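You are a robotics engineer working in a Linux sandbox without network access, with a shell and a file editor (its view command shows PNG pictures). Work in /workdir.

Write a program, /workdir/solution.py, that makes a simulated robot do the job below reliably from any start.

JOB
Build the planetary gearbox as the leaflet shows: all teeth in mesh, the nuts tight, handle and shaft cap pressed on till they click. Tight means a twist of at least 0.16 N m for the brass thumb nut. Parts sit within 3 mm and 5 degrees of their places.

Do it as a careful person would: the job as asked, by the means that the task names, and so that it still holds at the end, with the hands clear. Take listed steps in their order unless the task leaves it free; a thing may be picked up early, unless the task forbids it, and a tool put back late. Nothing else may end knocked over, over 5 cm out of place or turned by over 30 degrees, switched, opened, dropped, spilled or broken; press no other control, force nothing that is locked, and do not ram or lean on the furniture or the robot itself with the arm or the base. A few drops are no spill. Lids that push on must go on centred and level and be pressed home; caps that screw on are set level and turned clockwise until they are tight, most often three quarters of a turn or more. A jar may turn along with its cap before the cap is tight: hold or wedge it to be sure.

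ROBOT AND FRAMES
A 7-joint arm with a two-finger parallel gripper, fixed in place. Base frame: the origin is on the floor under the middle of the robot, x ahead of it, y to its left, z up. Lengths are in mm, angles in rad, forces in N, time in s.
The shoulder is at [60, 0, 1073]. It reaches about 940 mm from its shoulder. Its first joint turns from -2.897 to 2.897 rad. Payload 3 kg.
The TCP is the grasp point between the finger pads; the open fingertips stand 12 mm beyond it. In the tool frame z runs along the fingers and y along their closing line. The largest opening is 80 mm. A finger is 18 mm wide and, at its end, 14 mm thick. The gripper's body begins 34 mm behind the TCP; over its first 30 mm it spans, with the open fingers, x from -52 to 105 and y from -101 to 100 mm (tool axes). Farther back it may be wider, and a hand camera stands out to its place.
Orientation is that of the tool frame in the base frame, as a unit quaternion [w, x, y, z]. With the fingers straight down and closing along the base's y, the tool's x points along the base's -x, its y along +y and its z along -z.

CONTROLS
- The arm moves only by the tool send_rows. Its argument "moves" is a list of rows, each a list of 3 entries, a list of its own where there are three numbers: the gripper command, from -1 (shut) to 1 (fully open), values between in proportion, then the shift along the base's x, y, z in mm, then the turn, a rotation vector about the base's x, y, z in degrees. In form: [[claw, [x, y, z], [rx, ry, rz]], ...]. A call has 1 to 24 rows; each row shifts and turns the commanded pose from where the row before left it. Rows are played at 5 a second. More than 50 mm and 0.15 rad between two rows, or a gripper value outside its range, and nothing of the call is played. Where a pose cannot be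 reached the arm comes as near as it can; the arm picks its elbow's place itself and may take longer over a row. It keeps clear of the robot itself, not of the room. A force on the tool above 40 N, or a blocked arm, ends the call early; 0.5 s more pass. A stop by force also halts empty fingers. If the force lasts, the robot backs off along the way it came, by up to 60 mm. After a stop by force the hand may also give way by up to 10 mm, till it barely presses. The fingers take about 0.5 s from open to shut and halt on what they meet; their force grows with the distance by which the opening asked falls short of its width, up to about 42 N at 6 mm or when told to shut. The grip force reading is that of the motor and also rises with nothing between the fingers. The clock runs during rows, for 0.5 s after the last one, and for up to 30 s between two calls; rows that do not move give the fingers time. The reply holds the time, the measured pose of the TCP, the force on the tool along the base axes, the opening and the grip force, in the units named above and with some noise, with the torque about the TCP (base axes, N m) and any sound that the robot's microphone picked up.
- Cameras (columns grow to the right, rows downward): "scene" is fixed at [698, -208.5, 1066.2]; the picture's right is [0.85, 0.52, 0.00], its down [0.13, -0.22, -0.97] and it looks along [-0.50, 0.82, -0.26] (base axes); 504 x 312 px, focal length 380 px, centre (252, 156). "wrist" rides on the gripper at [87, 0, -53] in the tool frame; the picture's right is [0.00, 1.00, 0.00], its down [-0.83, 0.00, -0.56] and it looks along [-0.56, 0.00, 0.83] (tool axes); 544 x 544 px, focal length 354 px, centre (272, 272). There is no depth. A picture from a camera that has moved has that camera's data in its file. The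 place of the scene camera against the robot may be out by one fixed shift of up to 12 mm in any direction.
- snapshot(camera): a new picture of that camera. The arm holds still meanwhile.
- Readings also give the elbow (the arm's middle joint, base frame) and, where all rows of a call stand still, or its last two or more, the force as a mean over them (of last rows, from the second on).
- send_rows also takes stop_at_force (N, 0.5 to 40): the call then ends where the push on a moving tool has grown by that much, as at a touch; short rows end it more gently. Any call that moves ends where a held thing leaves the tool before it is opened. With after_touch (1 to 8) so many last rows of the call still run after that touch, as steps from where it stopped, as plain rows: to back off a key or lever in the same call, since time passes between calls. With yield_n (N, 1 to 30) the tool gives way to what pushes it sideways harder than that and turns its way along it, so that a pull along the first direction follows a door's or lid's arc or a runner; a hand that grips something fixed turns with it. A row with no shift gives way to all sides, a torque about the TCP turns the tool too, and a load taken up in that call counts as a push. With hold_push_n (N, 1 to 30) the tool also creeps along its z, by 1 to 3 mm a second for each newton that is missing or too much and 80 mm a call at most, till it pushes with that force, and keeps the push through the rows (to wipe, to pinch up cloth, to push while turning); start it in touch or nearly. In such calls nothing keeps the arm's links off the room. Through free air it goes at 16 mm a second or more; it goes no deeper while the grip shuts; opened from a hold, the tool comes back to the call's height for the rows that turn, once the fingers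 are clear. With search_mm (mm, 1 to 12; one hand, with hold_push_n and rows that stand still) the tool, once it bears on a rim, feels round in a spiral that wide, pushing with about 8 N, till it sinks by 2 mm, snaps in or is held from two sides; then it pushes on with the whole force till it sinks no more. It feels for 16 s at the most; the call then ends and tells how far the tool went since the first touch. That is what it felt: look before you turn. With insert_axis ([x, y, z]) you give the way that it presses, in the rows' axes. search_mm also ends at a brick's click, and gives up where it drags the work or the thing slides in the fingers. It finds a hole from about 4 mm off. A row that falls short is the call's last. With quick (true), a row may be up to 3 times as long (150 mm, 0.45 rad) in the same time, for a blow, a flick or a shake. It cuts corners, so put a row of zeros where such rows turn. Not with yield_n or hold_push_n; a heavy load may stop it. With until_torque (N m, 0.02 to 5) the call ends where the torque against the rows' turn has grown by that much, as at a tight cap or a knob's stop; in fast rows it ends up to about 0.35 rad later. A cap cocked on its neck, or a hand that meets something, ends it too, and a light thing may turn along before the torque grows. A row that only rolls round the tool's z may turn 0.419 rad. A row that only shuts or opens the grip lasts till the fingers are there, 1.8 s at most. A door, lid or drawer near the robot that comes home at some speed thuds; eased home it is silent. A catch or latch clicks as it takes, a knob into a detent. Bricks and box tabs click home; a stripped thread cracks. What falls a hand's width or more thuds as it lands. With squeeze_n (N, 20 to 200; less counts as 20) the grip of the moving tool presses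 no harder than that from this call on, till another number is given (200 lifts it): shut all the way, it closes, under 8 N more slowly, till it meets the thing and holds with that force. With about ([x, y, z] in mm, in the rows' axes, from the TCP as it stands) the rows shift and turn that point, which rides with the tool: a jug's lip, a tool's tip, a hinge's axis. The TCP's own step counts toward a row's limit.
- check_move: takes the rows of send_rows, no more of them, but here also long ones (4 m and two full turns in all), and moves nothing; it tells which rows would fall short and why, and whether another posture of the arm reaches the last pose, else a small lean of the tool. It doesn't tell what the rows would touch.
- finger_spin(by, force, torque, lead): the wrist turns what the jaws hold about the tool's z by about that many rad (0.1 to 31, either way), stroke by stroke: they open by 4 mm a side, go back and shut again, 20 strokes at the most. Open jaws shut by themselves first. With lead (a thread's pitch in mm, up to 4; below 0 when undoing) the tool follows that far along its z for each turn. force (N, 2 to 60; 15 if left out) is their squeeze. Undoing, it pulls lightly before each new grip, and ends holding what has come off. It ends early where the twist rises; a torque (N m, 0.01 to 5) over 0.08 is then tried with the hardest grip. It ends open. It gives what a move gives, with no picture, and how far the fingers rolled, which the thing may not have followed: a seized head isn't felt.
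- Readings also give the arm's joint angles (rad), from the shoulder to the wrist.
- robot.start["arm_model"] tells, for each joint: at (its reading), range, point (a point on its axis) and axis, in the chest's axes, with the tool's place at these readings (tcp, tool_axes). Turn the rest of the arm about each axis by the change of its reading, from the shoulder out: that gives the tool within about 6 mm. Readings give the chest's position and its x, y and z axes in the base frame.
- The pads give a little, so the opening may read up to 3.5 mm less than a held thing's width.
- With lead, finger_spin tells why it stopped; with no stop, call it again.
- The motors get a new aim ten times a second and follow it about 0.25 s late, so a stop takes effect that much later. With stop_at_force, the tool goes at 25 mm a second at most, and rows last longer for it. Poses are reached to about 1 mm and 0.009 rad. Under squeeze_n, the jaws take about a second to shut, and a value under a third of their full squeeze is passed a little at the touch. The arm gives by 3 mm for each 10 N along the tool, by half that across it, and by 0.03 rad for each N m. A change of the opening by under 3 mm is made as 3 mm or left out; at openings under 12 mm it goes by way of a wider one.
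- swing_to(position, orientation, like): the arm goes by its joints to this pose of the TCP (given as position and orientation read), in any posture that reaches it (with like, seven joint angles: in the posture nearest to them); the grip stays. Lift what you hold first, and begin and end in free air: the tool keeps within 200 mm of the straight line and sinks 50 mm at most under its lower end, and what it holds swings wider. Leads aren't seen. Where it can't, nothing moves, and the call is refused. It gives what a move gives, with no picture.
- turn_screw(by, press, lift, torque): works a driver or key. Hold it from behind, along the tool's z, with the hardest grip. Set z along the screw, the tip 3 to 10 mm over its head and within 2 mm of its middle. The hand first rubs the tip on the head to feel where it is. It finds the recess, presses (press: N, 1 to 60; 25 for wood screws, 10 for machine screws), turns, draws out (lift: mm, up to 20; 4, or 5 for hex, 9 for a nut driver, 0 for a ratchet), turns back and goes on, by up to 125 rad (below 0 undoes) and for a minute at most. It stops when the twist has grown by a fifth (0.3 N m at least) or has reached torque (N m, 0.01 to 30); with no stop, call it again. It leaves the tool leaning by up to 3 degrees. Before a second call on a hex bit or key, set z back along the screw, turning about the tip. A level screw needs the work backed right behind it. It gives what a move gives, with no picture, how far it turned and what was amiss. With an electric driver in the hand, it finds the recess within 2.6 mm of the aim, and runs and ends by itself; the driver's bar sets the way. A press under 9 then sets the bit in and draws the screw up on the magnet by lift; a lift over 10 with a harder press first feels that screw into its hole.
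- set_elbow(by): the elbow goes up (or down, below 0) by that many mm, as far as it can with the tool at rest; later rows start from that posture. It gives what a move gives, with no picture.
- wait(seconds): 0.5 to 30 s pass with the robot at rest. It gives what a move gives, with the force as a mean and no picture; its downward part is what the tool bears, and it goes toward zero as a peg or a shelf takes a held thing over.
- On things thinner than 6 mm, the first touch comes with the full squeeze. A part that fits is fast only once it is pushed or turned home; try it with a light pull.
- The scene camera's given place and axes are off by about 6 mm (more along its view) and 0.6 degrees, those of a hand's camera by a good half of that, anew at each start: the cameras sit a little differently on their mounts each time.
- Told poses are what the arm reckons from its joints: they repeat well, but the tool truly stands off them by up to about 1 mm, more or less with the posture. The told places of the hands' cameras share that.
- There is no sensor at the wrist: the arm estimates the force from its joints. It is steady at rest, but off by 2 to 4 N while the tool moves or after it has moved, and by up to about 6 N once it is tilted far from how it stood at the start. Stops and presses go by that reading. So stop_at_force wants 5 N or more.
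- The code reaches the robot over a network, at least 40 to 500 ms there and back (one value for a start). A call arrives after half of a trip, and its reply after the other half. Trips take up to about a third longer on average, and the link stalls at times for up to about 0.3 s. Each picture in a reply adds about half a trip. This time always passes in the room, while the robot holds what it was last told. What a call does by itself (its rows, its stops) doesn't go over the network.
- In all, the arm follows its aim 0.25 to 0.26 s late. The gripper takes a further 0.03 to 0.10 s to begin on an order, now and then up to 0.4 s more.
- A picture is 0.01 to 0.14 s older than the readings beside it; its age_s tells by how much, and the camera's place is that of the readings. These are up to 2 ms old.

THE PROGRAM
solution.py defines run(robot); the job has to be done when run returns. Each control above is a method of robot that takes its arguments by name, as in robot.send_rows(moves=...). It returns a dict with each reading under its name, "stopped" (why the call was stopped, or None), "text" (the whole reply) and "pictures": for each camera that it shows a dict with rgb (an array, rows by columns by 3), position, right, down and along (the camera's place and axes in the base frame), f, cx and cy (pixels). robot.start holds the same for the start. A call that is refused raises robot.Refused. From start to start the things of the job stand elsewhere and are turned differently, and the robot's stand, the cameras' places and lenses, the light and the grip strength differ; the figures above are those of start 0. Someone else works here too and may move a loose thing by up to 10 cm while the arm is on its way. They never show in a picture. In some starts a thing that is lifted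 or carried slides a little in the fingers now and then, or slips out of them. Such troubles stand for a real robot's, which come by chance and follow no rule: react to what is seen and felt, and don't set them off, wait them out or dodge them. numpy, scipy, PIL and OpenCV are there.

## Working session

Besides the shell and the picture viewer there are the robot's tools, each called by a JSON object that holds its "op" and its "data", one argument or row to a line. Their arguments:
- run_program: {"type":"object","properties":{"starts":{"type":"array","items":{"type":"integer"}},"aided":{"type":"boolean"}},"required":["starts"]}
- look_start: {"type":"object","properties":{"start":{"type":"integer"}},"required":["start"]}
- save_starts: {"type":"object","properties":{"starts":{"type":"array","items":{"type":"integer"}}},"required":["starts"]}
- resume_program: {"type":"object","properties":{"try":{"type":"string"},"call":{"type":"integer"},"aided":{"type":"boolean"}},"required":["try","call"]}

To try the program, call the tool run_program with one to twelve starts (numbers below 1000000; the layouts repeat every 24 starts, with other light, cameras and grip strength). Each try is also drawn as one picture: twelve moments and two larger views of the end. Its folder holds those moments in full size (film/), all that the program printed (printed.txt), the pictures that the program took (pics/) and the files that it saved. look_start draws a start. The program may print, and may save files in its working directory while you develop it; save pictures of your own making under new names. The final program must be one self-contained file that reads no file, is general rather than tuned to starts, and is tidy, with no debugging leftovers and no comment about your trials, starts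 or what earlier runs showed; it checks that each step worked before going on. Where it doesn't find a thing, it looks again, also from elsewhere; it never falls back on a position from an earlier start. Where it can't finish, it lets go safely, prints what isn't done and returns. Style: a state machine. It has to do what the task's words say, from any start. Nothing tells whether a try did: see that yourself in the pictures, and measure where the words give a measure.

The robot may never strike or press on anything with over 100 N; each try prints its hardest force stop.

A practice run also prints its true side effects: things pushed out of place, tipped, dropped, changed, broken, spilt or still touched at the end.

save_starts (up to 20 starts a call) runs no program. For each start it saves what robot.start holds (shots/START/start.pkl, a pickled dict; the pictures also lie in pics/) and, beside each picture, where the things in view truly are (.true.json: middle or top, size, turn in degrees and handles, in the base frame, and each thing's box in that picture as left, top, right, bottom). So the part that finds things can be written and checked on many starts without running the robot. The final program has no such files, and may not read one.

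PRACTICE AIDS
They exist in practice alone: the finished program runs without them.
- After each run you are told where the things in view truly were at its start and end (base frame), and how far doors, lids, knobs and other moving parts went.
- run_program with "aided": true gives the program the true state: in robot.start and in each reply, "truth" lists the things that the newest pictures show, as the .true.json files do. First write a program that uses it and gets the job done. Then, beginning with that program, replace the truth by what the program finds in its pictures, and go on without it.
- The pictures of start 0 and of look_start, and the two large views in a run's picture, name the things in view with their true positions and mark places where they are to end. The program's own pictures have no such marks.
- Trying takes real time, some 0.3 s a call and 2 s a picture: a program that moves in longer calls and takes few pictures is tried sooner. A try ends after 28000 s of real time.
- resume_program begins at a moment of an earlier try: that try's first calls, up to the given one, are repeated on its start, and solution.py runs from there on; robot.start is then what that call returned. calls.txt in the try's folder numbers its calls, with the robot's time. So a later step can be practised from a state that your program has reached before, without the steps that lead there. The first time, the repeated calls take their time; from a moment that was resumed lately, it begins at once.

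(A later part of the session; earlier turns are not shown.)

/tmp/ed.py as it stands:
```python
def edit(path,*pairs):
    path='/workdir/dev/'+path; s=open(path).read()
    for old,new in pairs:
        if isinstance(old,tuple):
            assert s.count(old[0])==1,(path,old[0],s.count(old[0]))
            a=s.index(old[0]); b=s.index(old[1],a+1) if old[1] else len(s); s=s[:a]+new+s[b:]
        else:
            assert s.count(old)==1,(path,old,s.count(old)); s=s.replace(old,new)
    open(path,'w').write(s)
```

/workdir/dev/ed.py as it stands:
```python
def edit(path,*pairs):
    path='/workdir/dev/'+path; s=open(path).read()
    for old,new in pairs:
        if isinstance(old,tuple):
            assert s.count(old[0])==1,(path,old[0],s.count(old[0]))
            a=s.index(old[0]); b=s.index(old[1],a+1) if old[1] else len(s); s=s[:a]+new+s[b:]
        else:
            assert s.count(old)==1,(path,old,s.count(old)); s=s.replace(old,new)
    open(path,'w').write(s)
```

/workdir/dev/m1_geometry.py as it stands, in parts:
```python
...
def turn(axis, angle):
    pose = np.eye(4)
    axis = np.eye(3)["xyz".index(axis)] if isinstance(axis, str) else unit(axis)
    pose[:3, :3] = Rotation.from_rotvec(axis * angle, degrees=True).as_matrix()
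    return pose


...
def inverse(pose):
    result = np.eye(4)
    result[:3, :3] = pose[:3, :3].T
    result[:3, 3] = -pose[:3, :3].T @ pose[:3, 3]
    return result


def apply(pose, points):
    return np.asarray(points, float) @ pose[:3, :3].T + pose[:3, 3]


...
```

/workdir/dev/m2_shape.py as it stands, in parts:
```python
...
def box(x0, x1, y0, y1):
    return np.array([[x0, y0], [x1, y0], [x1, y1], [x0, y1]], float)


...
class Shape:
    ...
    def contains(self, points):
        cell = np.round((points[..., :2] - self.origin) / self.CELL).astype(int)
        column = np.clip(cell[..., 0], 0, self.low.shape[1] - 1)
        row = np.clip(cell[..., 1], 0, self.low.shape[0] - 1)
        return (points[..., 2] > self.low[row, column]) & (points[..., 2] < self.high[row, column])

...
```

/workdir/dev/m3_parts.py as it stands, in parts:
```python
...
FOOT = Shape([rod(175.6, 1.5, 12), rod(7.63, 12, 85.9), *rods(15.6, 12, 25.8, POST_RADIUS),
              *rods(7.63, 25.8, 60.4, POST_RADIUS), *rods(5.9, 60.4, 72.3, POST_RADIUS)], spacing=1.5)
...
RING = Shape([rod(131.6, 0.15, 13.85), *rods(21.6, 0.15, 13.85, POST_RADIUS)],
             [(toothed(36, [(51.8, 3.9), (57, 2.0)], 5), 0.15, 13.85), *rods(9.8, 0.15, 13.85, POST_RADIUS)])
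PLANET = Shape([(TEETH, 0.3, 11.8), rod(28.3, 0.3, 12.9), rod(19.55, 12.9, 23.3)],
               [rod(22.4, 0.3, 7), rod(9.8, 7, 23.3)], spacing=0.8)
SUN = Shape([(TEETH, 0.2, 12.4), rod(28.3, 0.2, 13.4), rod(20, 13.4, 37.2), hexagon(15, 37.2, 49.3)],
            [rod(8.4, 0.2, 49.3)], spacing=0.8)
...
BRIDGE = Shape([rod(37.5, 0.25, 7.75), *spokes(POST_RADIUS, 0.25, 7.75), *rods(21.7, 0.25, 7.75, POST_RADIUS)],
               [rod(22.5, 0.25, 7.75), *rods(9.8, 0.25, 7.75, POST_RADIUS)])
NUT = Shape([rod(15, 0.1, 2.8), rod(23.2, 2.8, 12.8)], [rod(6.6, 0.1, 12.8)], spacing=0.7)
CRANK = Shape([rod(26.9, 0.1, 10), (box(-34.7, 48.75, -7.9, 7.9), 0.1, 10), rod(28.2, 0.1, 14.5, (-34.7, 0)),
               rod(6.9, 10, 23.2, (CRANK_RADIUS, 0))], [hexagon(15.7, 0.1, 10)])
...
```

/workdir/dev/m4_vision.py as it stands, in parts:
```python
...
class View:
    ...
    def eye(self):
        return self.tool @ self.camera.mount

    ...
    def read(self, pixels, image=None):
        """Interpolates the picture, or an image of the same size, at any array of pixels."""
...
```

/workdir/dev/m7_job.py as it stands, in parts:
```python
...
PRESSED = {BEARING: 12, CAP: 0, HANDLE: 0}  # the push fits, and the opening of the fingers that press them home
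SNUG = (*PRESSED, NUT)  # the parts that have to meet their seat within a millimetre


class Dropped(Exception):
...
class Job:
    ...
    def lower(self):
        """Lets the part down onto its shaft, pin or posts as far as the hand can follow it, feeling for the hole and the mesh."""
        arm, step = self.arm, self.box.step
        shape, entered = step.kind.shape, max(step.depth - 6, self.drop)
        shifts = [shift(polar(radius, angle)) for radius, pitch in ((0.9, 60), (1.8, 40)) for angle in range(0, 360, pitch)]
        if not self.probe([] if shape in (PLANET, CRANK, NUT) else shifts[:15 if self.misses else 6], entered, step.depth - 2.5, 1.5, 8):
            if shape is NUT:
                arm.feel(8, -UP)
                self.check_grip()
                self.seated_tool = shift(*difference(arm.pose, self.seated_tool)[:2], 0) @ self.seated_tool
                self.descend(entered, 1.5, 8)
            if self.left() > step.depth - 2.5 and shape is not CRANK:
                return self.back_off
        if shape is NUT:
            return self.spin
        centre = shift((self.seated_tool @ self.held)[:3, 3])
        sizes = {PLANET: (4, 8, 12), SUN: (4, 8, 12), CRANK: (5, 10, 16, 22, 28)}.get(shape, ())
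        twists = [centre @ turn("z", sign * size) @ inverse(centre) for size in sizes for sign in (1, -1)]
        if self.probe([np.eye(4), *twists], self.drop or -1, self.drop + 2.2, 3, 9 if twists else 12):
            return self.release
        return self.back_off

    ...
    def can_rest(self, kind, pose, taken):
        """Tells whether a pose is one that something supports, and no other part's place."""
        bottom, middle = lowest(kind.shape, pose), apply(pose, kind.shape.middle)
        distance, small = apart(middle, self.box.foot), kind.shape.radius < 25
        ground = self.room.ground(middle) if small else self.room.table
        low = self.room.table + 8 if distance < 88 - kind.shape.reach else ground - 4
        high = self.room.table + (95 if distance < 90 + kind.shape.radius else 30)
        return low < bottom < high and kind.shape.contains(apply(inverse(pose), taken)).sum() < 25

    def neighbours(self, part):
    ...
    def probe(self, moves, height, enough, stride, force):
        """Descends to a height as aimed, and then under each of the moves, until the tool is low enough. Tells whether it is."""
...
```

```bash
cd /workdir; grep -l "after finger_spin" runs/*/log.txt; for f in $(grep -l "after finger_spin" runs/*/log.txt | head -2); do grep -E "^TRUTH|^TWIST|^finger_spin" $f | sed -E "s/'name': 'brass thumb nut', //; s/'size': \[[^]]*\], //; s/'box'.*//" | cut -c1-330 | head -70; done
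```

```text
runs/023_start2/log.txt
runs/023_start7/log.txt
finger_spin {'by': 25, 'force': 15, 'torque': 0.25, 'lead': 1.0} t239.2 p[627.9, 312.1, 818.8] F[0.9, 0.0, 0.1] T[0.07, 0.03, -0.11] gap36.8 q7 0.77 mean force: [0.96, -0.01, 0.11] | fingers rolled: 11.502 | strokes: 6 | stopped: the twist at the wrist rose to the torque asked for
TWIST open -0.027 [-0.03, -0.02, -0.03] q7 -0.314 gap 36.8 0.1
TWIST shut -0.063 [-0.07, -0.06, -0.06] q7 -0.314 gap 23.0 29.0
TWIST by 1 0.037 [0.05, 0.04, 0.02] q7 -0.304 gap 23.0 28.8
TWIST by 1 0.07 [0.07, 0.07, 0.07] q7 -0.283 gap 23.0 29.4
TWIST by 2 0.063 [0.07, 0.06, 0.06] q7 -0.255 gap 22.7 29.3
TWIST by 2 -0.003 [0.05, -0.01, -0.05] q7 -0.223 gap 22.7 28.9
TWIST by 4 0.24 [0.25, 0.23, 0.24] q7 -0.169 gap 22.7 29.2
TWIST by 5 0.347 [0.35, 0.35, 0.34] q7 -0.091 gap 22.7 29.4
TWIST by 10 -0.05 [-0.04, -0.05, -0.06] q7 0.066 gap 23.0 28.4
TWIST by 15 -0.143 [-0.14, -0.14, -0.15] q7 0.304 gap 22.7 28.7
TWIST by 20 -0.177 [-0.17, -0.18, -0.18] q7 0.614 gap 23.0 29.1
TWIST by 30 -0.123 [-0.12, -0.12, -0.13] q7 1.084 gap 23.0 29.3
TWIST open -0.12 [-0.12, -0.13, -0.11] q7 1.084 gap 33.9 0.0
TRUTH before spin {'centre': [627.0, 313.0, 808.0], 'yaw': -6.0, 'tilt': 0, 'foot_top_z': [802.0, 815.0]}
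TRUTH after spin {'centre': [627.0, 313.0, 808.0], 'yaw': -6.0, 'tilt': 0, 'foot_top_z': [802.0, 815.0]}
finger_spin {'by': 25, 'force': 15, 'torque': 0.4, 'lead': 1.0} t479.6 p[611.1, 185.3, 820.6] F[2.2, 0.0, -1.5] T[-0.11, 0.33, -0.12] gap36.8 q7 0.20 mean force: [1.98, 0.0, -1.08] | fingers rolled: 10.996 | strokes: 10
TRUTH after finger_spin {'centre': [627.0, 313.0, 808.0], 'yaw': -6.0, 'tilt': 0, 'foot_top_z': [802.0, 815.0]}
finger_spin {'by': 25, 'force': 15, 'torque': 0.4, 'lead': 1.0} t551.9 p[610.1, 184.9, 821.2] F[0.8, -1.0, -0.2] T[0.14, -0.06, -0.06] gap35.8 q7 1.14 mean force: [0.8, -1.0, -0.18] | fingers rolled: 10.489 | strokes: 10
TRUTH after finger_spin {'centre': [627.0, 313.0, 808.0], 'yaw': -6.0, 'tilt': 0, 'foot_top_z': [802.0, 815.0]}
finger_spin {'by': 25, 'force': 15, 'torque': 0.4, 'lead': 1.0} t617.6 p[609.7, 184.1, 822.5] F[1.7, 0.6, -1.5] T[-0.09, 0.22, -0.03] gap35.8 q7 2.06 mean force: [1.39, 0.78, -1.41] | fingers rolled: 16.755 | strokes: 6
TRUTH after finger_spin {'centre': [627.0, 313.0, 808.0], 'yaw': -6.0, 'tilt': 0, 'foot_top_z': [802.0, 815.0]}
finger_spin {'by': 25, 'force': 15, 'torque': 0.4, 'lead': 1.0} t685.7 p[610.1, 184.2, 822.6] F[0.5, -0.1, -0.1] T[-0.24, 0.1, -0.08] gap35.5 q7 1.13 mean force: [0.58, -0.09, -0.16] | fingers rolled: 7.924 | strokes: 9 | stopped: it turns too hard, or the strokes slip, at about 0.25 N m
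TRUTH after finger_spin {'centre': [627.0, 312.0, 808.0], 'yaw': -6.0, 'tilt': 0, 'foot_top_z': [802.0, 815.0]}
TWIST open -0.12 [-0.12, -0.13, -0.11] q7 -0.255 gap 35.5 0.1
TWIST shut -0.103 [-0.11, -0.1, -0.1] q7 -0.251 gap 22.4 29.1
TRUTH shut {'centre': [626.0, 312.0, 808.0], 'yaw': -6.0, 'tilt': 0, 'foot_top_z': [802.0, 815.0]}
TWIST by 1 0.053 [0.07, 0.05, 0.04] q7 -0.243 gap 22.4 29.5
TRUTH by 1 {'centre': [626.0, 312.0, 808.0], 'yaw': -6.0, 'tilt': 0, 'foot_top_z': [802.0, 815.0]}
TWIST by 1 0.1 [0.12, 0.09, 0.09] q7 -0.229 gap 22.4 28.5
TRUTH by 1 {'centre': [626.0, 312.0, 808.0], 'yaw': -6.0, 'tilt': 0, 'foot_top_z': [802.0, 815.0]}
TWIST by 2 0.113 [0.17, 0.08, 0.09] q7 -0.194 gap 22.4 28.9
TRUTH by 2 {'centre': [626.0, 312.0, 808.0], 'yaw': -6.0, 'tilt': 0, 'foot_top_z': [802.0, 815.0]}
TWIST by 2 0.18 [0.17, 0.16, 0.21] q7 -0.161 gap 22.4 28.6
TRUTH by 2 {'centre': [626.0, 312.0, 808.0], 'yaw': -6.0, 'tilt': 0, 'foot_top_z': [802.0, 815.0]}
TWIST by 4 0.127 [0.12, 0.14, 0.12] q7 -0.099 gap 22.7 29.2
TRUTH by 4 {'centre': [626.0, 312.0, 808.0], 'yaw': -6.0, 'tilt': 0, 'foot_top_z': [802.0, 815.0]}
TWIST by 5 0.123 [0.14, 0.11, 0.12] q7 -0.021 gap 23.0 28.6
TRUTH by 5 {'centre': [626.0, 312.0, 808.0], 'yaw': -6.0, 'tilt': 0, 'foot_top_z': [802.0, 815.0]}
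TWIST by 10 -0.17 [-0.13, -0.19, -0.19] q7 0.14 gap 22.4 28.9
TRUTH by 10 {'centre': [626.0, 312.0, 808.0], 'yaw': -6.0, 'tilt': 0, 'foot_top_z': [802.0, 815.0]}
TWIST by 15 0.13 [0.15, 0.14, 0.1] q7 0.367 gap 22.7 28.6
TRUTH by 15 {'centre': [626.0, 312.0, 808.0], 'yaw': -6.0, 'tilt': 0, 'foot_top_z': [802.0, 815.0]}
TWIST by 20 0.083 [0.09, 0.08, 0.08] q7 0.681 gap 22.4 29.3
TRUTH by 20 {'centre': [626.0, 312.0, 808.0], 'yaw': -6.0, 'tilt': 0, 'foot_top_z': [802.0, 815.0]}
TWIST by 30 0.07 [0.07, 0.07, 0.07] q7 1.141 gap 22.4 28.9
TRUTH by 30 {'centre': [626.0, 312.0, 808.0], 'yaw': -6.0, 'tilt': 0, 'foot_top_z': [802.0, 815.0]}
TWIST open -0.003 [0.0, 0.0, -0.01] q7 1.148 gap 34.6 0.1
TRUTH open {'centre': [626.0, 312.0, 808.0], 'yaw': -6.0, 'tilt': 0, 'foot_top_z': [802.0, 815.0]}
finger_spin {'by': 25, 'force': 15, 'torque': 0.25, 'lead': 1.0} t226.8 p[464.3, 652.5, 817.1] F[1.8, -0.2, -0.1] T[0.2, 0.17, 0.04] gap36.6 q7 1.26 mean force: [1.62, -0.09, -0.01] | fingers rolled: 11.886 | strokes: 6 | stopped: the twist at the wrist rose to the torque asked for
TWIST open 0.097 [0.1, 0.09, 0.1] q7 -0.284 gap 36.6 0.1
TWIST shut 0.013 [0.04, 0.02, -0.02] q7 -0.278 gap 22.4 36.4
TWIST by 1 0.177 [0.17, 0.18, 0.18] q7 -0.267 gap 22.4 37.1
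TWIST by 1 0.14 [0.16, 0.13, 0.13] q7 -0.251 gap 22.4 37.4
TWIST by 2 0.26 [0.26, 0.27, 0.25] q7 -0.223 gap 22.4 37.7
TWIST by 2 0.293 [0.28, 0.27, 0.33] q7 -0.195 gap 22.4 36.5
TWIST by 4 0.37 [0.39, 0.4, 0.32] q7 -0.131 gap 22.4 37.5
TWIST by 5 0.233 [0.22, 0.23, 0.25] q7 -0.044 gap 22.8 36.4
TWIST by 10 0.07 [0.09, 0.06, 0.06] q7 0.12 gap 22.8 36.5
TWIST by 15 0.213 [0.17, 0.24, 0.23] q7 0.358 gap 22.4 37.0
TWIST by 20 -0.053 [-0.05, -0.05, -0.06] q7 0.695 gap 22.8 37.1
TWIST by 30 -0.077 [-0.08, -0.07, -0.08] q7 1.183 gap 22.8 37.2
TWIST open -0.03 [-0.03, -0.01, -0.05] q7 1.183 gap 33.7 0.1
finger_spin {'by': 25, 'force': 15, 'torque': 0.4, 'lead': 1.0} t445.8 p[345.1, 606.3, 818.0] F[0.6, 2.1, -1.2] T[-0.06, 0.11, 0.01] gap36.6 q7 -0.10 mean force: [0.56, 2.04, -1.2] | fingers rolled: 4.102 | strokes: 5 | stopped: the twist at the wrist rose to the torque asked for
TWIST open 0.027 [0.04, 0.0, 0.04] q7 -0.166 gap 36.6 0.0
TWIST shut 0.033 [0.04, 0.03, 0.03] q7 -0.164 gap 22.4 37.2
TWIST by 1 0.233 [0.24, 0.22, 0.24] q7 -0.159 gap 22.4 36.9
TWIST by 1 0.263 [0.29, 0.26, 0.24] q7 -0.147 gap 22.4 37.2
TWIST by 2 0.223 [0.27, 0.2, 0.2] q7 -0.113 gap 22.4 37.4
TWIST by 2 0.273 [0.3, 0.29, 0.23] q7 -0.086 gap 22.4 36.5
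TWIST by 4 0.103 [0.14, 0.08, 0.09] q7 -0.017 gap 22.8 36.5
TWIST by 5 0.157 [0.19, 0.13, 0.15] q7 0.058 gap 23.1 36.8
TWIST by 10 0.06 [0.08, 0.04, 0.06] q7 0.213 gap 22.4 37.1
TWIST by 15 0.36 [0.42, 0.32, 0.34] q7 0.447 gap 22.8 37.0
TWIST by 20 0.043 [0.06, 0.04, 0.03] q7 0.766 gap 22.4 36.8
TWIST by 30 0.027 [0.03, 0.03, 0.02] q7 1.236 gap 22.4 36.9
TWIST open -0.083 [-0.09, -0.07, -0.09] q7 1.236 gap 33.7 0.0
TRUTH before spin {'centre': [345.0, 606.0, 808.0], 'yaw': -51.0, 'tilt': 0, 'foot_top_z': [802.0, 815.0]}
TRUTH before spin {'centre': [445.0, 526.0, 814.0], 'yaw': 52.0, 'tilt': 0, 'foot_top_z': [808.0, 821.0]}
TRUTH before spin {'centre': [464.0, 653.0, 808.0], 'yaw': -31.0, 'tilt': 0, 'foot_top_z': [802.0, 815.0]}
TRUTH after spin {'centre': [345.0, 606.0, 808.0], 'yaw': -51.0, 'tilt': 0, 'foot_top_z': [802.0, 815.0]}
TRUTH after spin {'centre': [445.0, 526.0, 808.0], 'yaw': 53.0, 'tilt': 0, 'foot_top_z': [802.0, 815.0]}
TRUTH after spin {'centre': [464.0, 653.0, 808.0], 'yaw': -32.0, 'tilt': 0, 'foot_top_z': [802.0, 815.0]}
finger_spin {'by': 25, 'force': 15, 'torque': 0.25, 'lead': 1.0} t685.6 p[445.8, 525.6, 816.5] F[1.5, 0.8, -0.5] T[0.14, 0.12, 0.03] gap36.3 q7 2.07 mean force: [1.54, 0.6, -0.38] | fingers rolled: 16.057 | strokes: 6
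TRUTH after finger_spin {'centre': [345.0, 606.0, 808.0], 'yaw': -50.0, 'tilt': 0, 'foot_top_z': [802.0, 815.0]}
TRUTH after finger_spin {'centre': [446.0, 526.0, 808.0], 'yaw': 52.0, 'tilt': 0, 'foot_top_z': [802.0, 815.0]}
TRUTH after finger_spin {'centre': [464.0, 653.0, 808.0], 'yaw': -31.0, 'tilt': 0, 'foot_top_z': [802.0, 815.0]}
finger_spin {'by': 25, 'force': 15, 'torque': 0.25, 'lead': 1.0} t755.9 p[446.4, 523.8, 815.9] F[1.5, 0.2, 0.1] T[0.15, 0.16, 0.09] gap36.3 q7 2.07 mean force: [1.55, -0.02, -0.31] | fingers rolled: 15.708 | strokes: 6
TRUTH after finger_spin {'centre': [346.0, 605.0, 808.0], 'yaw': -51.0, 'tilt': 0, 'foot_top_z': [802.0, 815.0]}
TRUTH after finger_spin {'centre': [446.0, 525.0, 808.0], 'yaw': 52.0, 'tilt': 0, 'foot_top_z': [802.0, 815.0]}
TRUTH after finger_spin {'centre': [465.0, 652.0, 808.0], 'yaw': -31.0, 'tilt': 0, 'foot_top_z': [802.0, 815.0]}
finger_spin {'by': 25, 'force': 15, 'torque': 0.25, 'lead': 1.0} t827.2 p[445.8, 524.1, 815.3] F[0.4, 0.1, -0.7] T[0.15, -0.01, 0.05] gap36.3 q7 2.07 mean force: [0.44, -0.32, -0.51] | fingers rolled: 15.708 | strokes: 6
TRUTH after finger_spin {'centre': [346.0, 604.0, 808.0], 'yaw': -51.0, 'tilt': 0, 'foot_top_z': [802.0, 815.0]}
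TRUTH after finger_spin {'centre': [445.0, 524.0, 808.0], 'yaw': 52.0, 'tilt': 0, 'foot_top_z': [802.0, 815.0]}
TRUTH after finger_spin {'centre': [465.0, 651.0, 808.0], 'yaw': -32.0, 'tilt': 0, 'foot_top_z': [802.0, 815.0]}
finger_spin {'by': 25, 'force': 15, 'torque': 0.25, 'lead': 1.0} t897.6 p[445.7, 523.0, 815.1] F[1.9, 0.4, -1.9] T[0.16, 0.15, -0.09] gap36.3 q7 2.09 mean force: [1.83, 0.43, -1.76] | fingers rolled: 15.708 | strokes: 6
TRUTH after finger_spin {'centre': [346.0, 604.0, 808.0], 'yaw': -51.0, 'tilt': 0, 'foot_top_z': [802.0, 815.0]}
TRUTH after finger_spin {'centre': [445.0, 524.0, 808.0], 'yaw': 52.0, 'tilt': 0, 'foot_top_z': [802.0, 815.0]}
TRUTH after finger_spin {'centre': [465.0, 651.0, 808.0], 'yaw': -32.0, 'tilt': 0, 'foot_top_z': [802.0, 815.0]}
TWIST open 0.03 [0.03, 0.03, 0.03] q7 -0.171 gap 36.3 0.0
TWIST shut -0.063 [-0.05, -0.07, -0.07] q7 -0.171 gap 22.8 36.7
TRUTH shut {'centre': [346.0, 604.0, 808.0], 'yaw': -51.0, 'tilt': 0, 'foot_top_z': [802.0, 815.0]}
TRUTH shut {'centre': [445.0, 524.0, 808.0], 'yaw': 52.0, 'tilt': 0, 'foot_top_z': [802.0, 815.0]}
TRUTH shut {'centre': [465.0, 651.0, 808.0], 'yaw': -32.0, 'tilt': 0, 'foot_top_z': [802.0, 815.0]}
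TWIST by 1 0.087 [0.09, 0.09, 0.08] q7 -0.159 gap 22.8 36.8
TRUTH by 1 {'centre': [346.0, 604.0, 808.0], 'yaw': -51.0, 'tilt': 0, 'foot_top_z': [802.0, 815.0]}
TRUTH by 1 {'centre': [445.0, 524.0, 808.0], 'yaw': 52.0, 'tilt': 0, 'foot_top_z': [802.0, 815.0]}
TRUTH by 1 {'centre': [465.0, 651.0, 808.0], 'yaw': -32.0, 'tilt': 0, 'foot_top_z': [802.0, 815.0]}
TWIST by 1 0.09 [0.1, 0.1, 0.07] q7 -0.14 gap 22.8 37.2
TRUTH by 1 {'centre': [346.0, 604.0, 808.0], 'yaw': -51.0, 'tilt': 0, 'foot_top_z': [802.0, 815.0]}
TRUTH by 1 {'centre': [445.0, 524.0, 808.0], 'yaw': 52.0, 'tilt': 0, 'foot_top_z': [802.0, 815.0]}
TRUTH by 1 {'centre': [465.0, 651.0, 808.0], 'yaw': -32.0, 'tilt': 0, 'foot_top_z': [802.0, 815.0]}
TWIST by 2 0.05 [0.07, 0.05, 0.03] q7 -0.112 gap 22.4 37.5
TRUTH by 2 {'centre': [346.0, 604.0, 808.0], 'yaw': -51.0, 'tilt': 0, 'foot_top_z': [802.0, 815.0]}
TRUTH by 2 {'centre': [445.0, 524.0, 808.0], 'yaw': 52.0, 'tilt': 0, 'foot_top_z': [802.0, 815.0]}
TRUTH by 2 {'centre': [465.0, 651.0, 808.0], 'yaw': -32.0, 'tilt': 0, 'foot_top_z': [802.0, 815.0]}
TWIST by 2 0.073 [0.13, 0.06, 0.03] q7 -0.082 gap 22.4 37.2
TRUTH by 2 {'centre': [346.0, 604.0, 808.0], 'yaw': -51.0, 'tilt': 0, 'foot_top_z': [802.0, 815.0]}
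TRUTH by 2 {'centre': [445.0, 524.0, 808.0], 'yaw': 52.0, 'tilt': 0, 'foot_top_z': [802.0, 815.0]}
```

```bash
cd /workdir; python dev/lg.py 025_start33 198 228 -v | cut -c1-190; echo; python dev/lg.py 025_start51 356 374 -v | cut -c1-190
```

```text
===== align ring 368.4 call 198
VIEW 48
BOX [-0.23 0.14 -0.24 -0. -0. -0.18 0.3 -0.64 -0.37] [0.63 0. 0.56 0. 0.41 0.56] angle 54.7 tip [-0.77 -0.62 0. ]
HELD [ 0.83 -0.19 0.15 0.05 -0.24 -0.82] 0.55
SLID 0.7 [ 0.87 -0.25 0.09 0.1 -0.2 -0.48] 0.54
OFFSET [-0.54 -0.06 67.15 0.02 -0.34 1.15] drop 10.58
{} t370.5 p[525.4, 544.0, 834.4] F[-1.4, -0.3, 0.9] gap13.4 q7 0.28 
AIMED [-0.24 0.04 52.35 -0.38 0.07 0.23]
===== lower ring 370.5 call 200
{'stop_at_force': 8} t372.8 p[526.0, 544.1, 823.5] F[-0.1, -1.8, 1.3] gap13.4 q7 0.30 
{'stop_at_force': 12} t374.7 p[525.6, 543.8, 815.8] F[-1.3, -2.3, 1.5] gap13.4 q7 0.30 stopped in row 6: the force on the tool changed by as much as was asked; the commanded pose now lies on
{} t375.6 p[525.6, 543.8, 817.8] F[-0.5, -0.7, 1.3] gap13.4 q7 0.30 
{} t376.4 p[526.2, 544.3, 818.5] F[-0.4, -1.0, 0.9] gap13.4 q7 0.28 
{'stop_at_force': 12} t378.0 p[526.1, 543.8, 816.5] F[0.3, -2.0, 1.3] gap13.4 q7 0.29 stopped in row 4: the force on the tool changed by as much as was asked; the commanded pose now lies on 
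===== back_off ring 378.0 call 205
SETBACK it does not go onto its seat
{} t379.7 p[525.6, 544.5, 836.9] F[-0.8, -0.8, 0.3] gap13.4 q7 0.28 
===== align ring 379.7 call 206
VIEW 49
BOX [-0.05 0.1 -0.13 -0. -0.01 -0.02 0.38 0.45 -0.08] [0.59 0.01 0.49 0. 0.44 0.47] angle 55.1 tip [-0.32 -0.69 0. ]
HELD [ 1.44 -0.22 -0.44 -0.32 0.45 -1.07] 0.54
SLID 0.7 [ 1.38 -0.22 -0.39 -0.28 0.41 -1.03] 0.55
OFFSET [-0.04 0.23 54.87 -0.2 1.18 0.2 ] drop 11.08
{} t381.6 p[525.8, 544.6, 833.7] F[-0.9, -1.0, 1.5] gap13.4 q7 0.30 
AIMED [ 0.16 0.33 51.67 -0.07 -0.23 0.24]
===== lower ring 381.6 call 208
{'stop_at_force': 8} t383.9 p[525.8, 544.6, 824.1] F[-1.1, -2.8, 1.8] gap13.4 q7 0.30 
{'stop_at_force': 12} t386.0 p[525.8, 544.0, 815.6] F[-1.7, -1.6, 1.6] gap13.4 q7 0.31 stopped in row 7: the force on the tool changed by as much as was asked; the commanded pose now lies on
{} t386.9 p[525.5, 543.9, 817.8] F[0.5, -1.2, 0.5] gap13.4 q7 0.31 
{} t387.8 p[525.2, 544.9, 818.7] F[1.2, -1.5, 0.5] gap13.4 q7 0.31 
{'stop_at_force': 12} t389.4 p[526.0, 544.3, 816.5] F[-0.7, -1.2, 2.9] gap13.4 q7 0.31 stopped in row 4: the force on the tool changed by as much as was asked; the commanded pose now lies on
===== back_off ring 389.4 call 213
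SETBACK it does not go onto its seat
{} t391.1 p[525.9, 544.3, 836.7] F[-1.0, -1.5, 0.1] gap13.4 q7 0.30 
===== align ring 391.1 call 214
VIEW 50
BOX [ 0.04 -0.1 -0.21 -0. -0.01 0. -0. 0.03 0.06] [0.62 0. 0.5 0. 0.41 0.47] angle 55.1 tip [-0.29 -0.63 0. ]
HELD [ 1.57 -0.17 -0.56 -0.45 0.48 -1.31] 0.54
SLID 0.7 [ 1.06 -0.44 -0.21 -0.16 0.48 -0.73] 0.44
OFFSET [ 0.29 0.21 54.76 0.02 0.1 0.31] drop 11.21
{} t393.0 p[526.3, 544.3, 834.4] F[-0.5, -1.2, 0.0] gap13.4 q7 0.30 
{} t393.9 p[525.0, 544.0, 833.0] F[0.0, -1.1, 0.9] gap13.4 q7 0.32 
{} t394.7 p[525.2, 543.8, 831.5] F[-0.8, -2.4, 0.8] gap13.4 q7 0.32 
{} t395.6 p[525.7, 544.6, 829.9] F[-1.0, -0.7, 1.3] gap13.4 q7 0.31 
AIMED [ 0.09 0.51 47.96 0.05 -0.01 0.41]
===== lower ring 395.6 call 219
{'stop_at_force': 8} t397.4 p[526.2, 544.5, 823.1] F[-0.4, -0.7, 2.8] gap13.4 q7 0.32 
{'stop_at_force': 12} t399.3 p[525.6, 543.7, 815.7] F[-0.8, -1.1, 2.5] gap13.4 q7 0.32 stopped in row 6: the force on the tool changed by as much as was asked; the commanded pose now lies on
{} t400.2 p[525.9, 543.9, 817.5] F[-1.1, -2.1, 0.9] gap13.4 q7 0.32 
{} t401.0 p[525.1, 544.8, 818.7] F[-0.8, -1.0, -0.2] gap13.4 q7 0.32 
{'stop_at_force': 12} t403.5 p[525.5, 543.8, 793.7] F[-3.7, -2.6, 3.2] gap13.4 q7 0.32 
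===== release ring 403.5 call 224
{} t404.9 p[526.9, 543.3, 793.6] F[-0.2, -0.7, 1.9] gap20.2 q7 0.31 
===== retreat ring 404.9 call 225
{} t406.8 p[526.1, 543.0, 847.4] F[0.0, -2.2, 0.6] gap20.2 q7 0.30 
{} t408.1 p[526.3, 543.4, 848.0] F[-1.0, -1.1, 2.5] gap80.0 q7 0.30 
===== check ring 408.1 call 227
VIEW 51
BOX [ 0.19 0.05 -0.4 -0. -0. 0.23 -0.46 0.25 0.43] [0.63 0. 0.53 0.4 0.32 0.55] angle 54.7 tip [-0.05 -0.2 0. ]
ON SEAT [-0.35 -0.2 0.67 0.26 -0.22 0.03] 0.51

===== carry sleeve 571.9 call 356
{} t575.4 p[558.5, 627.8, 848.9] F[-0.8, -0.9, -2.0] gap15.0 q7 -0.01 
===== align sleeve 575.4 call 357
VIEW 80
BOX [-0.18 0.04 0.15 0.01 0.01 -0.07 0. 0. 0. ] [0.84 0. 0.38] angle 59.2 tip [0. 0. 0.]
HELD [-0.42 -0.07 0.47 0.2 -1.14 0. ] 0.71
OFFSET [ -0.4 0.29 53.23 1.27 0.87 -149.87] drop 0.0
SETBACK its seat keeps moving
{} t581.1 p[559.2, 627.3, 849.3] F[-1.0, -1.5, -0.4] gap15.0 q7 -2.52 
===== align sleeve 581.1 call 359
VIEW 81
BOX [ 0.02 -0.06 0.09 -0.01 0. 0. 0. 0. 0. ] [0.8 0. 0.49] angle 59.2 tip [0. 0. 0.]
HELD [-0.42 -0.06 0.42 -0.05 -1.05 0. ] 0.69
OFFSET [ 0.24 -0.13 53.74 0.06 -0.25 -0.19] drop 0.0
{} t582.5 p[559.3, 627.4, 835.0] F[1.7, -1.6, 0.3] gap15.0 q7 -2.53 
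AIMED [ 0.34 -0.03 39.44 0.08 -0.37 0.28]
===== lower sleeve 582.5 call 361
{'stop_at_force': 8} t584.9 p[558.6, 627.2, 822.0] F[1.4, -1.1, -0.3] gap15.0 q7 -2.54 
{'stop_at_force': 12} t586.9 p[559.3, 627.1, 814.5] F[0.3, -0.2, 0.4] gap14.7 q7 -2.54 stopped in row 7: the force on the tool changed by as much as was asked; the commanded pose now lies on
{} t587.7 p[559.0, 627.3, 815.5] F[1.3, -0.2, 1.9] gap14.7 q7 -2.54 
{} t588.5 p[559.3, 627.7, 816.8] F[1.2, -0.6, -0.8] gap14.7 q7 -2.52 
{'stop_at_force': 12} t590.7 p[558.8, 627.3, 801.4] F[0.9, -1.2, 0.6] gap14.5 q7 -2.54 stopped in row 8: the force on the tool changed by as much as was asked; the commanded pose now lies on
===== back_off sleeve 590.7 call 366
SETBACK it does not go onto its seat
{} t592.9 p[559.0, 627.6, 836.7] F[-0.7, -1.7, 0.2] gap14.5 q7 -2.53 
===== align sleeve 592.9 call 367
VIEW 82
BOX [-0.03 0.12 0.01 -0.01 -0. -0. 0. 0. 0. ] [0.76 0. 0.67] angle 59.2 tip [0. 0. 0.]
HELD [-0.4 -0.11 -0.5 0.21 -2.78 -0. ] 0.64
OFFSET [ 0.48 0.2 42.16 -0.61 1.39 0.18] drop 0.0
{} t594.2 p[558.1, 626.9, 833.3] F[0.3, -2.5, -1.3] gap14.5 q7 -2.50 
{} t595.0 p[558.7, 627.6, 831.0] F[-0.7, -1.2, 0.4] gap14.5 q7 -2.50 
AIMED [ 0.18 0.2 36.46 0.12 0.14 -0.18]
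===== lower sleeve 595.0 call 370
{'stop_at_force': 8} t597.0 p[558.5, 628.0, 821.2] F[-0.8, -2.9, 0.8] gap14.5 q7 -2.52 
{'stop_at_force': 12} t599.8 p[558.5, 627.1, 794.9] F[0.0, -0.7, 2.4] gap14.5 q7 -2.50 
===== release sleeve 599.8 call 372
{} t600.8 p[558.9, 626.8, 793.1] F[1.0, -0.4, -0.3] gap21.6 q7 -2.51 
===== retreat sleeve 600.8 call 373
{} t602.6 p[558.6, 626.7, 846.4] F[1.0, -0.7, -1.0] gap21.6 q7 -2.50 
{} t603.8 p[558.8, 626.9, 846.7] F[0.2, -0.9, -0.9] gap80.1 q7 -2.50 
```

```bash
cd /workdir; python dev/lg.py 025_start53 566 612 | cut -c1-170
```

```text
===== align crank 989.8 call 566
VIEW 109
BOX [ 0.3 0.29 0.33 -0. -0.01 -0.01 0. 0. 0. ] [0.74 0. 0.42 0.16 0.33 0. 0.61 0.76 0.77 0.8 ] angle 68.3 tip [0. 0. 0.]
HELD [-0.71 0.09 0.48 -0.01 -0.26 -0.31] 0.63
OFFSET [-0.02 -1.58 27.76 0.25 -0.03 0.18] drop 0.0
AIMED [ 0.48 0.12 17.76 0.25 -0.03 -0.34]
===== lower crank 991.4 call 568
{'stop_at_force': 8} t993.8 p[400.9, 561.2, 829.7] F[0.4, 0.6, 2.4] gap26.9 q7 0.20 stopped in row 8: the force on the tool changed by as much as was asked; the commanded
{'stop_at_force': 9} t995.1 p[401.1, 561.7, 829.8] F[0.0, 0.9, 2.0] gap26.9 q7 0.19 stopped in row 4: the force on the tool changed by as much as was asked; the commanded
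{'stop_at_force': 9} t998.2 p[400.6, 561.2, 828.6] F[1.2, -0.2, 0.9] gap26.9 q7 0.19 stopped in row 5: the force on the tool changed by as much as was asked; the commande
{'stop_at_force': 9} t1001.4 p[400.3, 561.1, 827.4] F[0.3, -0.4, -0.1] gap26.5 q7 0.11 stopped in row 5: the force on the tool changed by as much as was asked; the comman
{'stop_at_force': 9} t1004.6 p[400.8, 561.1, 826.3] F[0.9, -0.9, 1.4] gap26.5 q7 0.27 stopped in row 4: the force on the tool changed by as much as was asked; the command
{'stop_at_force': 9} t1007.9 p[401.2, 561.6, 827.9] F[0.4, -2.3, 0.3] gap26.9 q7 0.04 stopped in row 4: the force on the tool changed by as much as was asked; the command
{'stop_at_force': 9} t1011.7 p[400.9, 561.0, 827.9] F[-0.1, 0.5, 0.5] gap26.9 q7 0.34 stopped in row 4: the force on the tool changed by as much as was asked; the command
{'stop_at_force': 9} t1015.5 p[400.7, 561.8, 828.0] F[-0.3, 1.3, 2.3] gap26.9 q7 -0.06 stopped in row 4: the force on the tool changed by as much as was asked; the comman
{'stop_at_force': 9} t1019.6 p[400.4, 561.0, 827.8] F[-0.3, 0.0, 1.5] gap26.9 q7 0.44 stopped in row 5: the force on the tool changed by as much as was asked; the command
{'stop_at_force': 9} t1024.0 p[400.8, 561.7, 828.6] F[-1.0, 2.5, 1.8] gap26.9 q7 -0.15 stopped in row 4: the force on the tool changed by as much as was asked; the comman
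{'stop_at_force': 9} t1028.6 p[401.2, 561.7, 828.0] F[0.5, -0.8, 0.6] gap26.9 q7 0.53 stopped in row 4: the force on the tool changed by as much as was asked; the command
{'stop_at_force': 9} t1033.3 p[400.6, 561.8, 828.4] F[-0.2, 1.1, 2.5] gap26.9 q7 -0.24 stopped in row 4: the force on the tool changed by as much as was asked; the comman
{'stop_at_force': 9} t1038.2 p[400.9, 561.8, 828.1] F[0.6, -1.3, 2.3] gap26.9 q7 0.63 stopped in row 4: the force on the tool changed by as much as was asked; the command
===== back_off crank 1038.2 call 603
SETBACK it does not go onto its seat
===== align crank 1039.4 call 604
VIEW 110
BOX [-0.61 -0.47 0.3 0.01 0. -0.02 0. 0. 0. ] [0.73 0. 0.42 0. 0.34 0. 0.51 0.41 0.75 0.56] angle 68.3 tip [0. 0. 0.]
HELD [ 0.52 0.23 0.08 -0.74 1.1 0.09] 0.20
SLID 0.7 [ 0.86 0.1 -0.29 -0.56 11.47 -0.22] 0.65
OFFSET [ 1.58 1.97 21.02 -7.53 8.99 -27.88] drop 0.0
SETBACK its seat keeps moving
===== align crank 1042.6 call 606
VIEW 111
BOX [ 0.03 -0.04 0.46 0. -0.01 0.01 0. 0. 0. ] [0.71 0. 0.44 0.19 0.7 0. 0.61 0.81 0.73 0.56] angle 68.3 tip [0. 0. 0.]
HELD [-0.34 -0.04 0.26 0.21 -0.39 0. ] 0.67
OFFSET [ 0.32 -0.64 29.66 0.15 -0.41 -0.28] drop 0.0
AIMED [-0.18 -0.14 16.86 -0.1 0.22 0.12]
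===== lower crank 1044.9 call 608
===== release crank 1048.3 call 610
===== retreat crank 1049.4 call 611
```

```bash
cd /workdir; python - <<'E'
exec(open('/workdir/dev/ed.py').read())
edit('m7_job.py',
("""        sizes = {PLANET: (4, 8, 12), SUN: (4, 8, 12), CRANK: (5, 10, 16, 22, 28)}.get(shape, ())
        twists = [centre @ turn("z", sign * size) @ inverse(centre) for size in sizes for sign in (1, -1)]
        if self.probe([np.eye(4), *twists], self.drop or -1, self.drop + 2.2, 3, 9 if twists else 12):
""","""        sizes = SEEKING.get(shape, ())[:None if self.misses else 3]
        twists = [centre @ turn("z", sign * size) @ inverse(centre) for size in sizes for sign in (1, -1)]
        force = 9 if shape in (PLANET, SUN, CRANK) else 12
        if self.probe([np.eye(4), *twists, *shifts[:6]], self.drop or -1, self.drop + 2.2, 3, force):
"""),
("""SNUG = (*PRESSED, NUT)  # the parts that have to meet their seat within a millimetre
""","""SNUG = (*PRESSED, NUT)  # the parts that have to meet their seat within a millimetre
SEEKING = {PLANET: (4, 8, 12), SUN: (4, 8, 12), CRANK: (5, 10, 16, 22, 28), RING: (0.7,), BRIDGE: (0.7,)}  # turns to feel by
"""),
("""        return low < bottom < high and kind.shape.contains(apply(inverse(pose), taken)).sum() < 25
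""","""        sunk = FOOT.contains(apply(inverse(self.box.foot) @ pose, kind.shape.cloud)).mean()
        return low < bottom < high and sunk < 0.33 and kind.shape.contains(apply(inverse(pose), taken)).sum() < 25
"""))
E
cat dev/m2_shape.py | sed -n 1,124p; python dev/lg.py 025_start33 338 352 | cut -c1-200
```

```text
# ----------------------------------------------------------------------------------------------
# Shapes. Every part is a stack of upright prisms, some of them holes.
# ----------------------------------------------------------------------------------------------

def circle(diameter, centre=(0, 0), corners=None):
    corners = corners or int(np.clip(diameter * 3, 48, 240))
    angles = np.arange(corners) * 2 * np.pi / corners
    return np.c_[np.cos(angles), np.sin(angles)] * diameter / 2 + np.asarray(centre)[:2]


def rotated(outline, angle):
    return np.asarray(outline, float) @ turn("z", angle)[:2, :2].T


def box(x0, x1, y0, y1):
    return np.array([[x0, y0], [x1, y0], [x1, y1], [x0, y1]], float)


def toothed(count, flank, phase=0.0):
    """A gear's outline from one flank of a tooth, given as rising (radius, half width) pairs."""
    tooth = [(r, -w) for r, w in flank] + [(r, w) for r, w in flank[::-1]]
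    return np.vstack([rotated(tooth, phase + 360.0 * k / count) for k in range(count)])


class Shape:
    """A rigid body: a map of its columns for solid tests and samples of its edges and faces."""

    CELL = 0.2

    def __init__(self, solids, holes=(), marks=(), spacing=1.0):
        self.prisms = [(o, z0, z1, 1) for o, z0, z1 in solids] + [(o, z0, z1, -1) for o, z0, z1 in holes]
        corners = np.vstack([prism[0] for prism in self.prisms])
        self.origin = corners.min(0) - 1
        self._map_columns(np.ceil((corners.max(0) + 1 - self.origin) / self.CELL).astype(int))
        self.bottom, self.top = min(s[1] for s in solids), max(s[2] for s in solids)
        self.radius = float(np.linalg.norm(corners, axis=1).max())
        self.middle = np.array([0, 0, (self.bottom + self.top) / 2])
        self.reach = float(np.hypot(self.radius, (self.top - self.bottom) / 2))
        self._sample(spacing)
        self.cloud = np.vstack([self.point[self.sharp][::2], self.skin[::7]])
        for outline, z, facing in marks:
            self._paint(np.c_[outline, np.full(len(outline), z)], facing)

    def _map_columns(self, size):
        self.low = np.full(size[::-1], np.inf, np.float32)
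        self.high = -self.low
        for outline, z0, z1, sign in self.prisms:
            mask = np.zeros(self.low.shape, np.uint8)
            cv2.fillPoly(mask, [np.round((outline - self.origin) / self.CELL * 16).astype(np.int32)], 1, shift=4)
            mask = mask > 0
            if sign > 0:
                self.low[mask] = np.minimum(self.low[mask], z0)
                self.high[mask] = np.maximum(self.high[mask], z1)
            else:
                from_below, from_above = mask & (self.low > z0 - 0.01), mask & (self.high < z1 + 0.01)
                self.low[from_below] = z1
                self.high[from_above] = z0

    def contains(self, points):
        cell = np.round((points[..., :2] - self.origin) / self.CELL).astype(int)
        column = np.clip(cell[..., 0], 0, self.low.shape[1] - 1)
        row = np.clip(cell[..., 1], 0, self.low.shape[0] - 1)
        return (points[..., 2] > self.low[row, column]) & (points[..., 2] < self.high[row, column])

    def _sample(self, spacing):
        edges, faces = [], []
        for index, (outline, z0, z1, sign) in enumerate(self.prisms):
            start = np.c_[outline, np.zeros(len(outline))]
            side = np.roll(start, -1, 0) - start
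            length = np.linalg.norm(side, axis=1)
            normal = sign * np.cross(unit(side), UP)
            ends = np.cumsum(length)
            along = (np.arange(int(ends[-1] / spacing)) + 0.5) * ends[-1] / int(ends[-1] / spacing)
            k = np.searchsorted(ends, along)
            rim = start[k] + unit(side)[k] * (along - ends[k] + length[k])[:, None]
            for z, facing in ((z0, -sign), (z1, sign)) if sign > 0 else ((z0, -1), (z1, 1)):
                edges.append((rim + z * UP, unit(side)[k], normal[k], np.tile(facing * UP, (len(k), 1)), index))
            before = np.roll(normal, 1, 0)
            convex = sign * np.cross(before, normal)[:, 2] > -0.1
            for z in np.arange(z0 + spacing / 2, z1, spacing):
                edges.append((start[convex] + z * UP, np.tile(UP, (convex.sum(), 1)), before[convex], normal[convex], index))
            for z in np.arange(z0 + spacing, z1 - spacing / 2, 2 * spacing):
                faces.append((rim[::2] + z * UP, normal[k][::2]))
        point, tangent, first, second = (np.vstack([e[i] for e in edges]) for i in range(4))
        prism = np.concatenate([np.full(len(e[0]), e[4]) for e in edges])
        sharp = np.sum(first * second, 1) < 0.8
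        real = self.contains(point - 0.35 * (first + second)) & ~self.contains(point + 0.35 * (first + second))
        for a, b in ((first, second), (second, first)):
            real &= ~(sharp & self.contains(point + 0.45 * a - 0.35 * b))
        self.point, self.tangent, self.first, self.second, self.sharp, self.prism = (
            values[real] for values in (point, tangent, first, second, sharp, prism))
        stride = int(1.5 * spacing / self.CELL)
        rows, columns = np.nonzero((self.high > self.low)[::stride, ::stride])
        xy = np.c_[columns, rows] * stride * self.CELL + self.origin
        for heights, facing in ((self.high, UP), (self.low, -UP)):
            faces.append((np.c_[xy, heights[rows * stride, columns * stride]], np.tile(facing, (len(xy), 1))))
        skin, outward = (np.vstack([f[i] for f in faces]) for i in range(2))
        bare = self.contains(skin - 0.35 * outward) & ~self.contains(skin + 0.35 * outward)
        self.skin, self.outward = skin[bare], outward[bare]

    def _paint(self, line, facing):
        """Adds a line where the colour changes on a level face."""
        normal = np.tile(facing * UP, (len(line), 1))
        self.point = np.vstack([self.point, line])
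        self.tangent = np.vstack([self.tangent, unit(np.roll(line, -1, 0) - np.roll(line, 1, 0))])
        self.first, self.second = np.vstack([self.first, normal]), np.vstack([self.second, normal])
        self.sharp = np.r_[self.sharp, np.ones(len(line), bool)]
        self.prism = np.r_[self.prism, np.full(len(line), -1)]

    def meets(self, points, rays):
        """Tells for each point whether its ray meets the body (all in the body's frame)."""
        nearest = np.sum((self.middle - points) * rays, 1)
        half = self.reach ** 2 - np.sum((self.middle - points) ** 2, 1) + nearest ** 2
        near = np.nonzero((half > 0) & (nearest + np.sqrt(np.abs(half)) > 0))[0]
        met = np.zeros(len(points), bool)
        if len(near):
            enter = np.maximum(nearest[near] - np.sqrt(half[near]), 0)
            leave = nearest[near] + np.sqrt(half[near])
            steps = np.linspace(0, 1, int(np.clip(2 * self.reach, 40, 110))) ** 1.5
            depth = enter[:, None] + (leave - enter)[:, None] * steps
            met[near] = self.contains(points[near, None] + rays[near, None] * depth[..., None]).any(1)
        return met
===== choose sleeve 617.0 call 338
PLAN sleeve 13 ((0.7), array([668.79, 42.8 , 763.23, 29.38, 0.17, -0.07]))
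PLAN sleeve 13 ((0.7), array([644.17, 37.35, 762.71, -33.38, -0.12, -0.06]))
===== approach sleeve 617.0 call 338
VIEW 76
RESIGHT [ 0.27 0.12 0.07 -0.23 0.03 0. ] 0.33 [0.07]
===== search sleeve 621.9 call 340
SETBACK it cannot be found
VIEW 77
VIEW 78
VIEW 79
BOX [ 0.39 0.67 0.12 0.01 -0. 0.08 0. 0. 0. ] [0.75 0. 0.57 0.64] angle 53.7 tip [0. 0. 0.]
 seen sleeve [550.71 454.43 760.27] 0.58 (array([550.46, 454.27, 748.7 ]), 0, np.True_)
 seen sleeve [536.71 452.43 784.27] 0.45 (array([546.72, 450.22, 755.15]), 0, np.True_)
 seen sleeve [616.71 540.43 796.27] 0.36 (array([624.46, 536.77, 789.11]), 38, np.False_)
 seen sleeve [604.71 532.43 808.27] 0.29 (array([612.96, 525.88, 801.57]), 38, np.False_)
 seen sleeve [424.71 598.43 760.27] 0.74 (array([421.97, 609.76, 757.25]), 90, np.True_)
DETECT sleeve [(array([421.97, 609.76, 757.25]), 90)]
===== choose sleeve 634.1 call 346
PLAN sleeve 13 None
PLAN sleeve 7 None
===== make_way sleeve 634.1 call 346
===== search sleeve 634.1 call 346
SETBACK it cannot be found
VIEW 80
VIEW 81
VIEW 82
BOX [ 0.02 -0.69 0.07 0.01 -0.02 0.08 0. 0. 0. ] [0.79 0. 0.53 0.59] angle 53.7 tip [0. 0. 0.]
 seen sleeve [551.07 452.85 760.27] 0.56 (array([550.58, 454.35, 748.24]), 0, np.True_)
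 seen sleeve [493.07 752.85 820.27] 0.33 (array([492.2 , 746.59, 830.73]), 17, np.False_)
 seen sleeve [525.07 462.85 808.27] 0.14 (array([523.62, 462. , 801.42]), 0, np.False_)
 seen sleeve [455.07 704.85 820.27] 0.17 (array([459.6 , 698.21, 824.85]), 90, np.False_)
 seen sleeve [455.07 688.85 808.27] 0.09 (array([460.23, 687.08, 815.89]), 0, np.False_)
 seen sleeve [531.07 692.85 808.27] 0.15 (array([527.88, 706.67, 792.66]), 62, np.False_)
 seen sleeve [475.07 724.85 820.27] 0.34 (array([477.83, 712.25, 817.94]), 0, np.False_)
DETECT sleeve [(array([550.58, 454.35, 748.24]), 0)]
```

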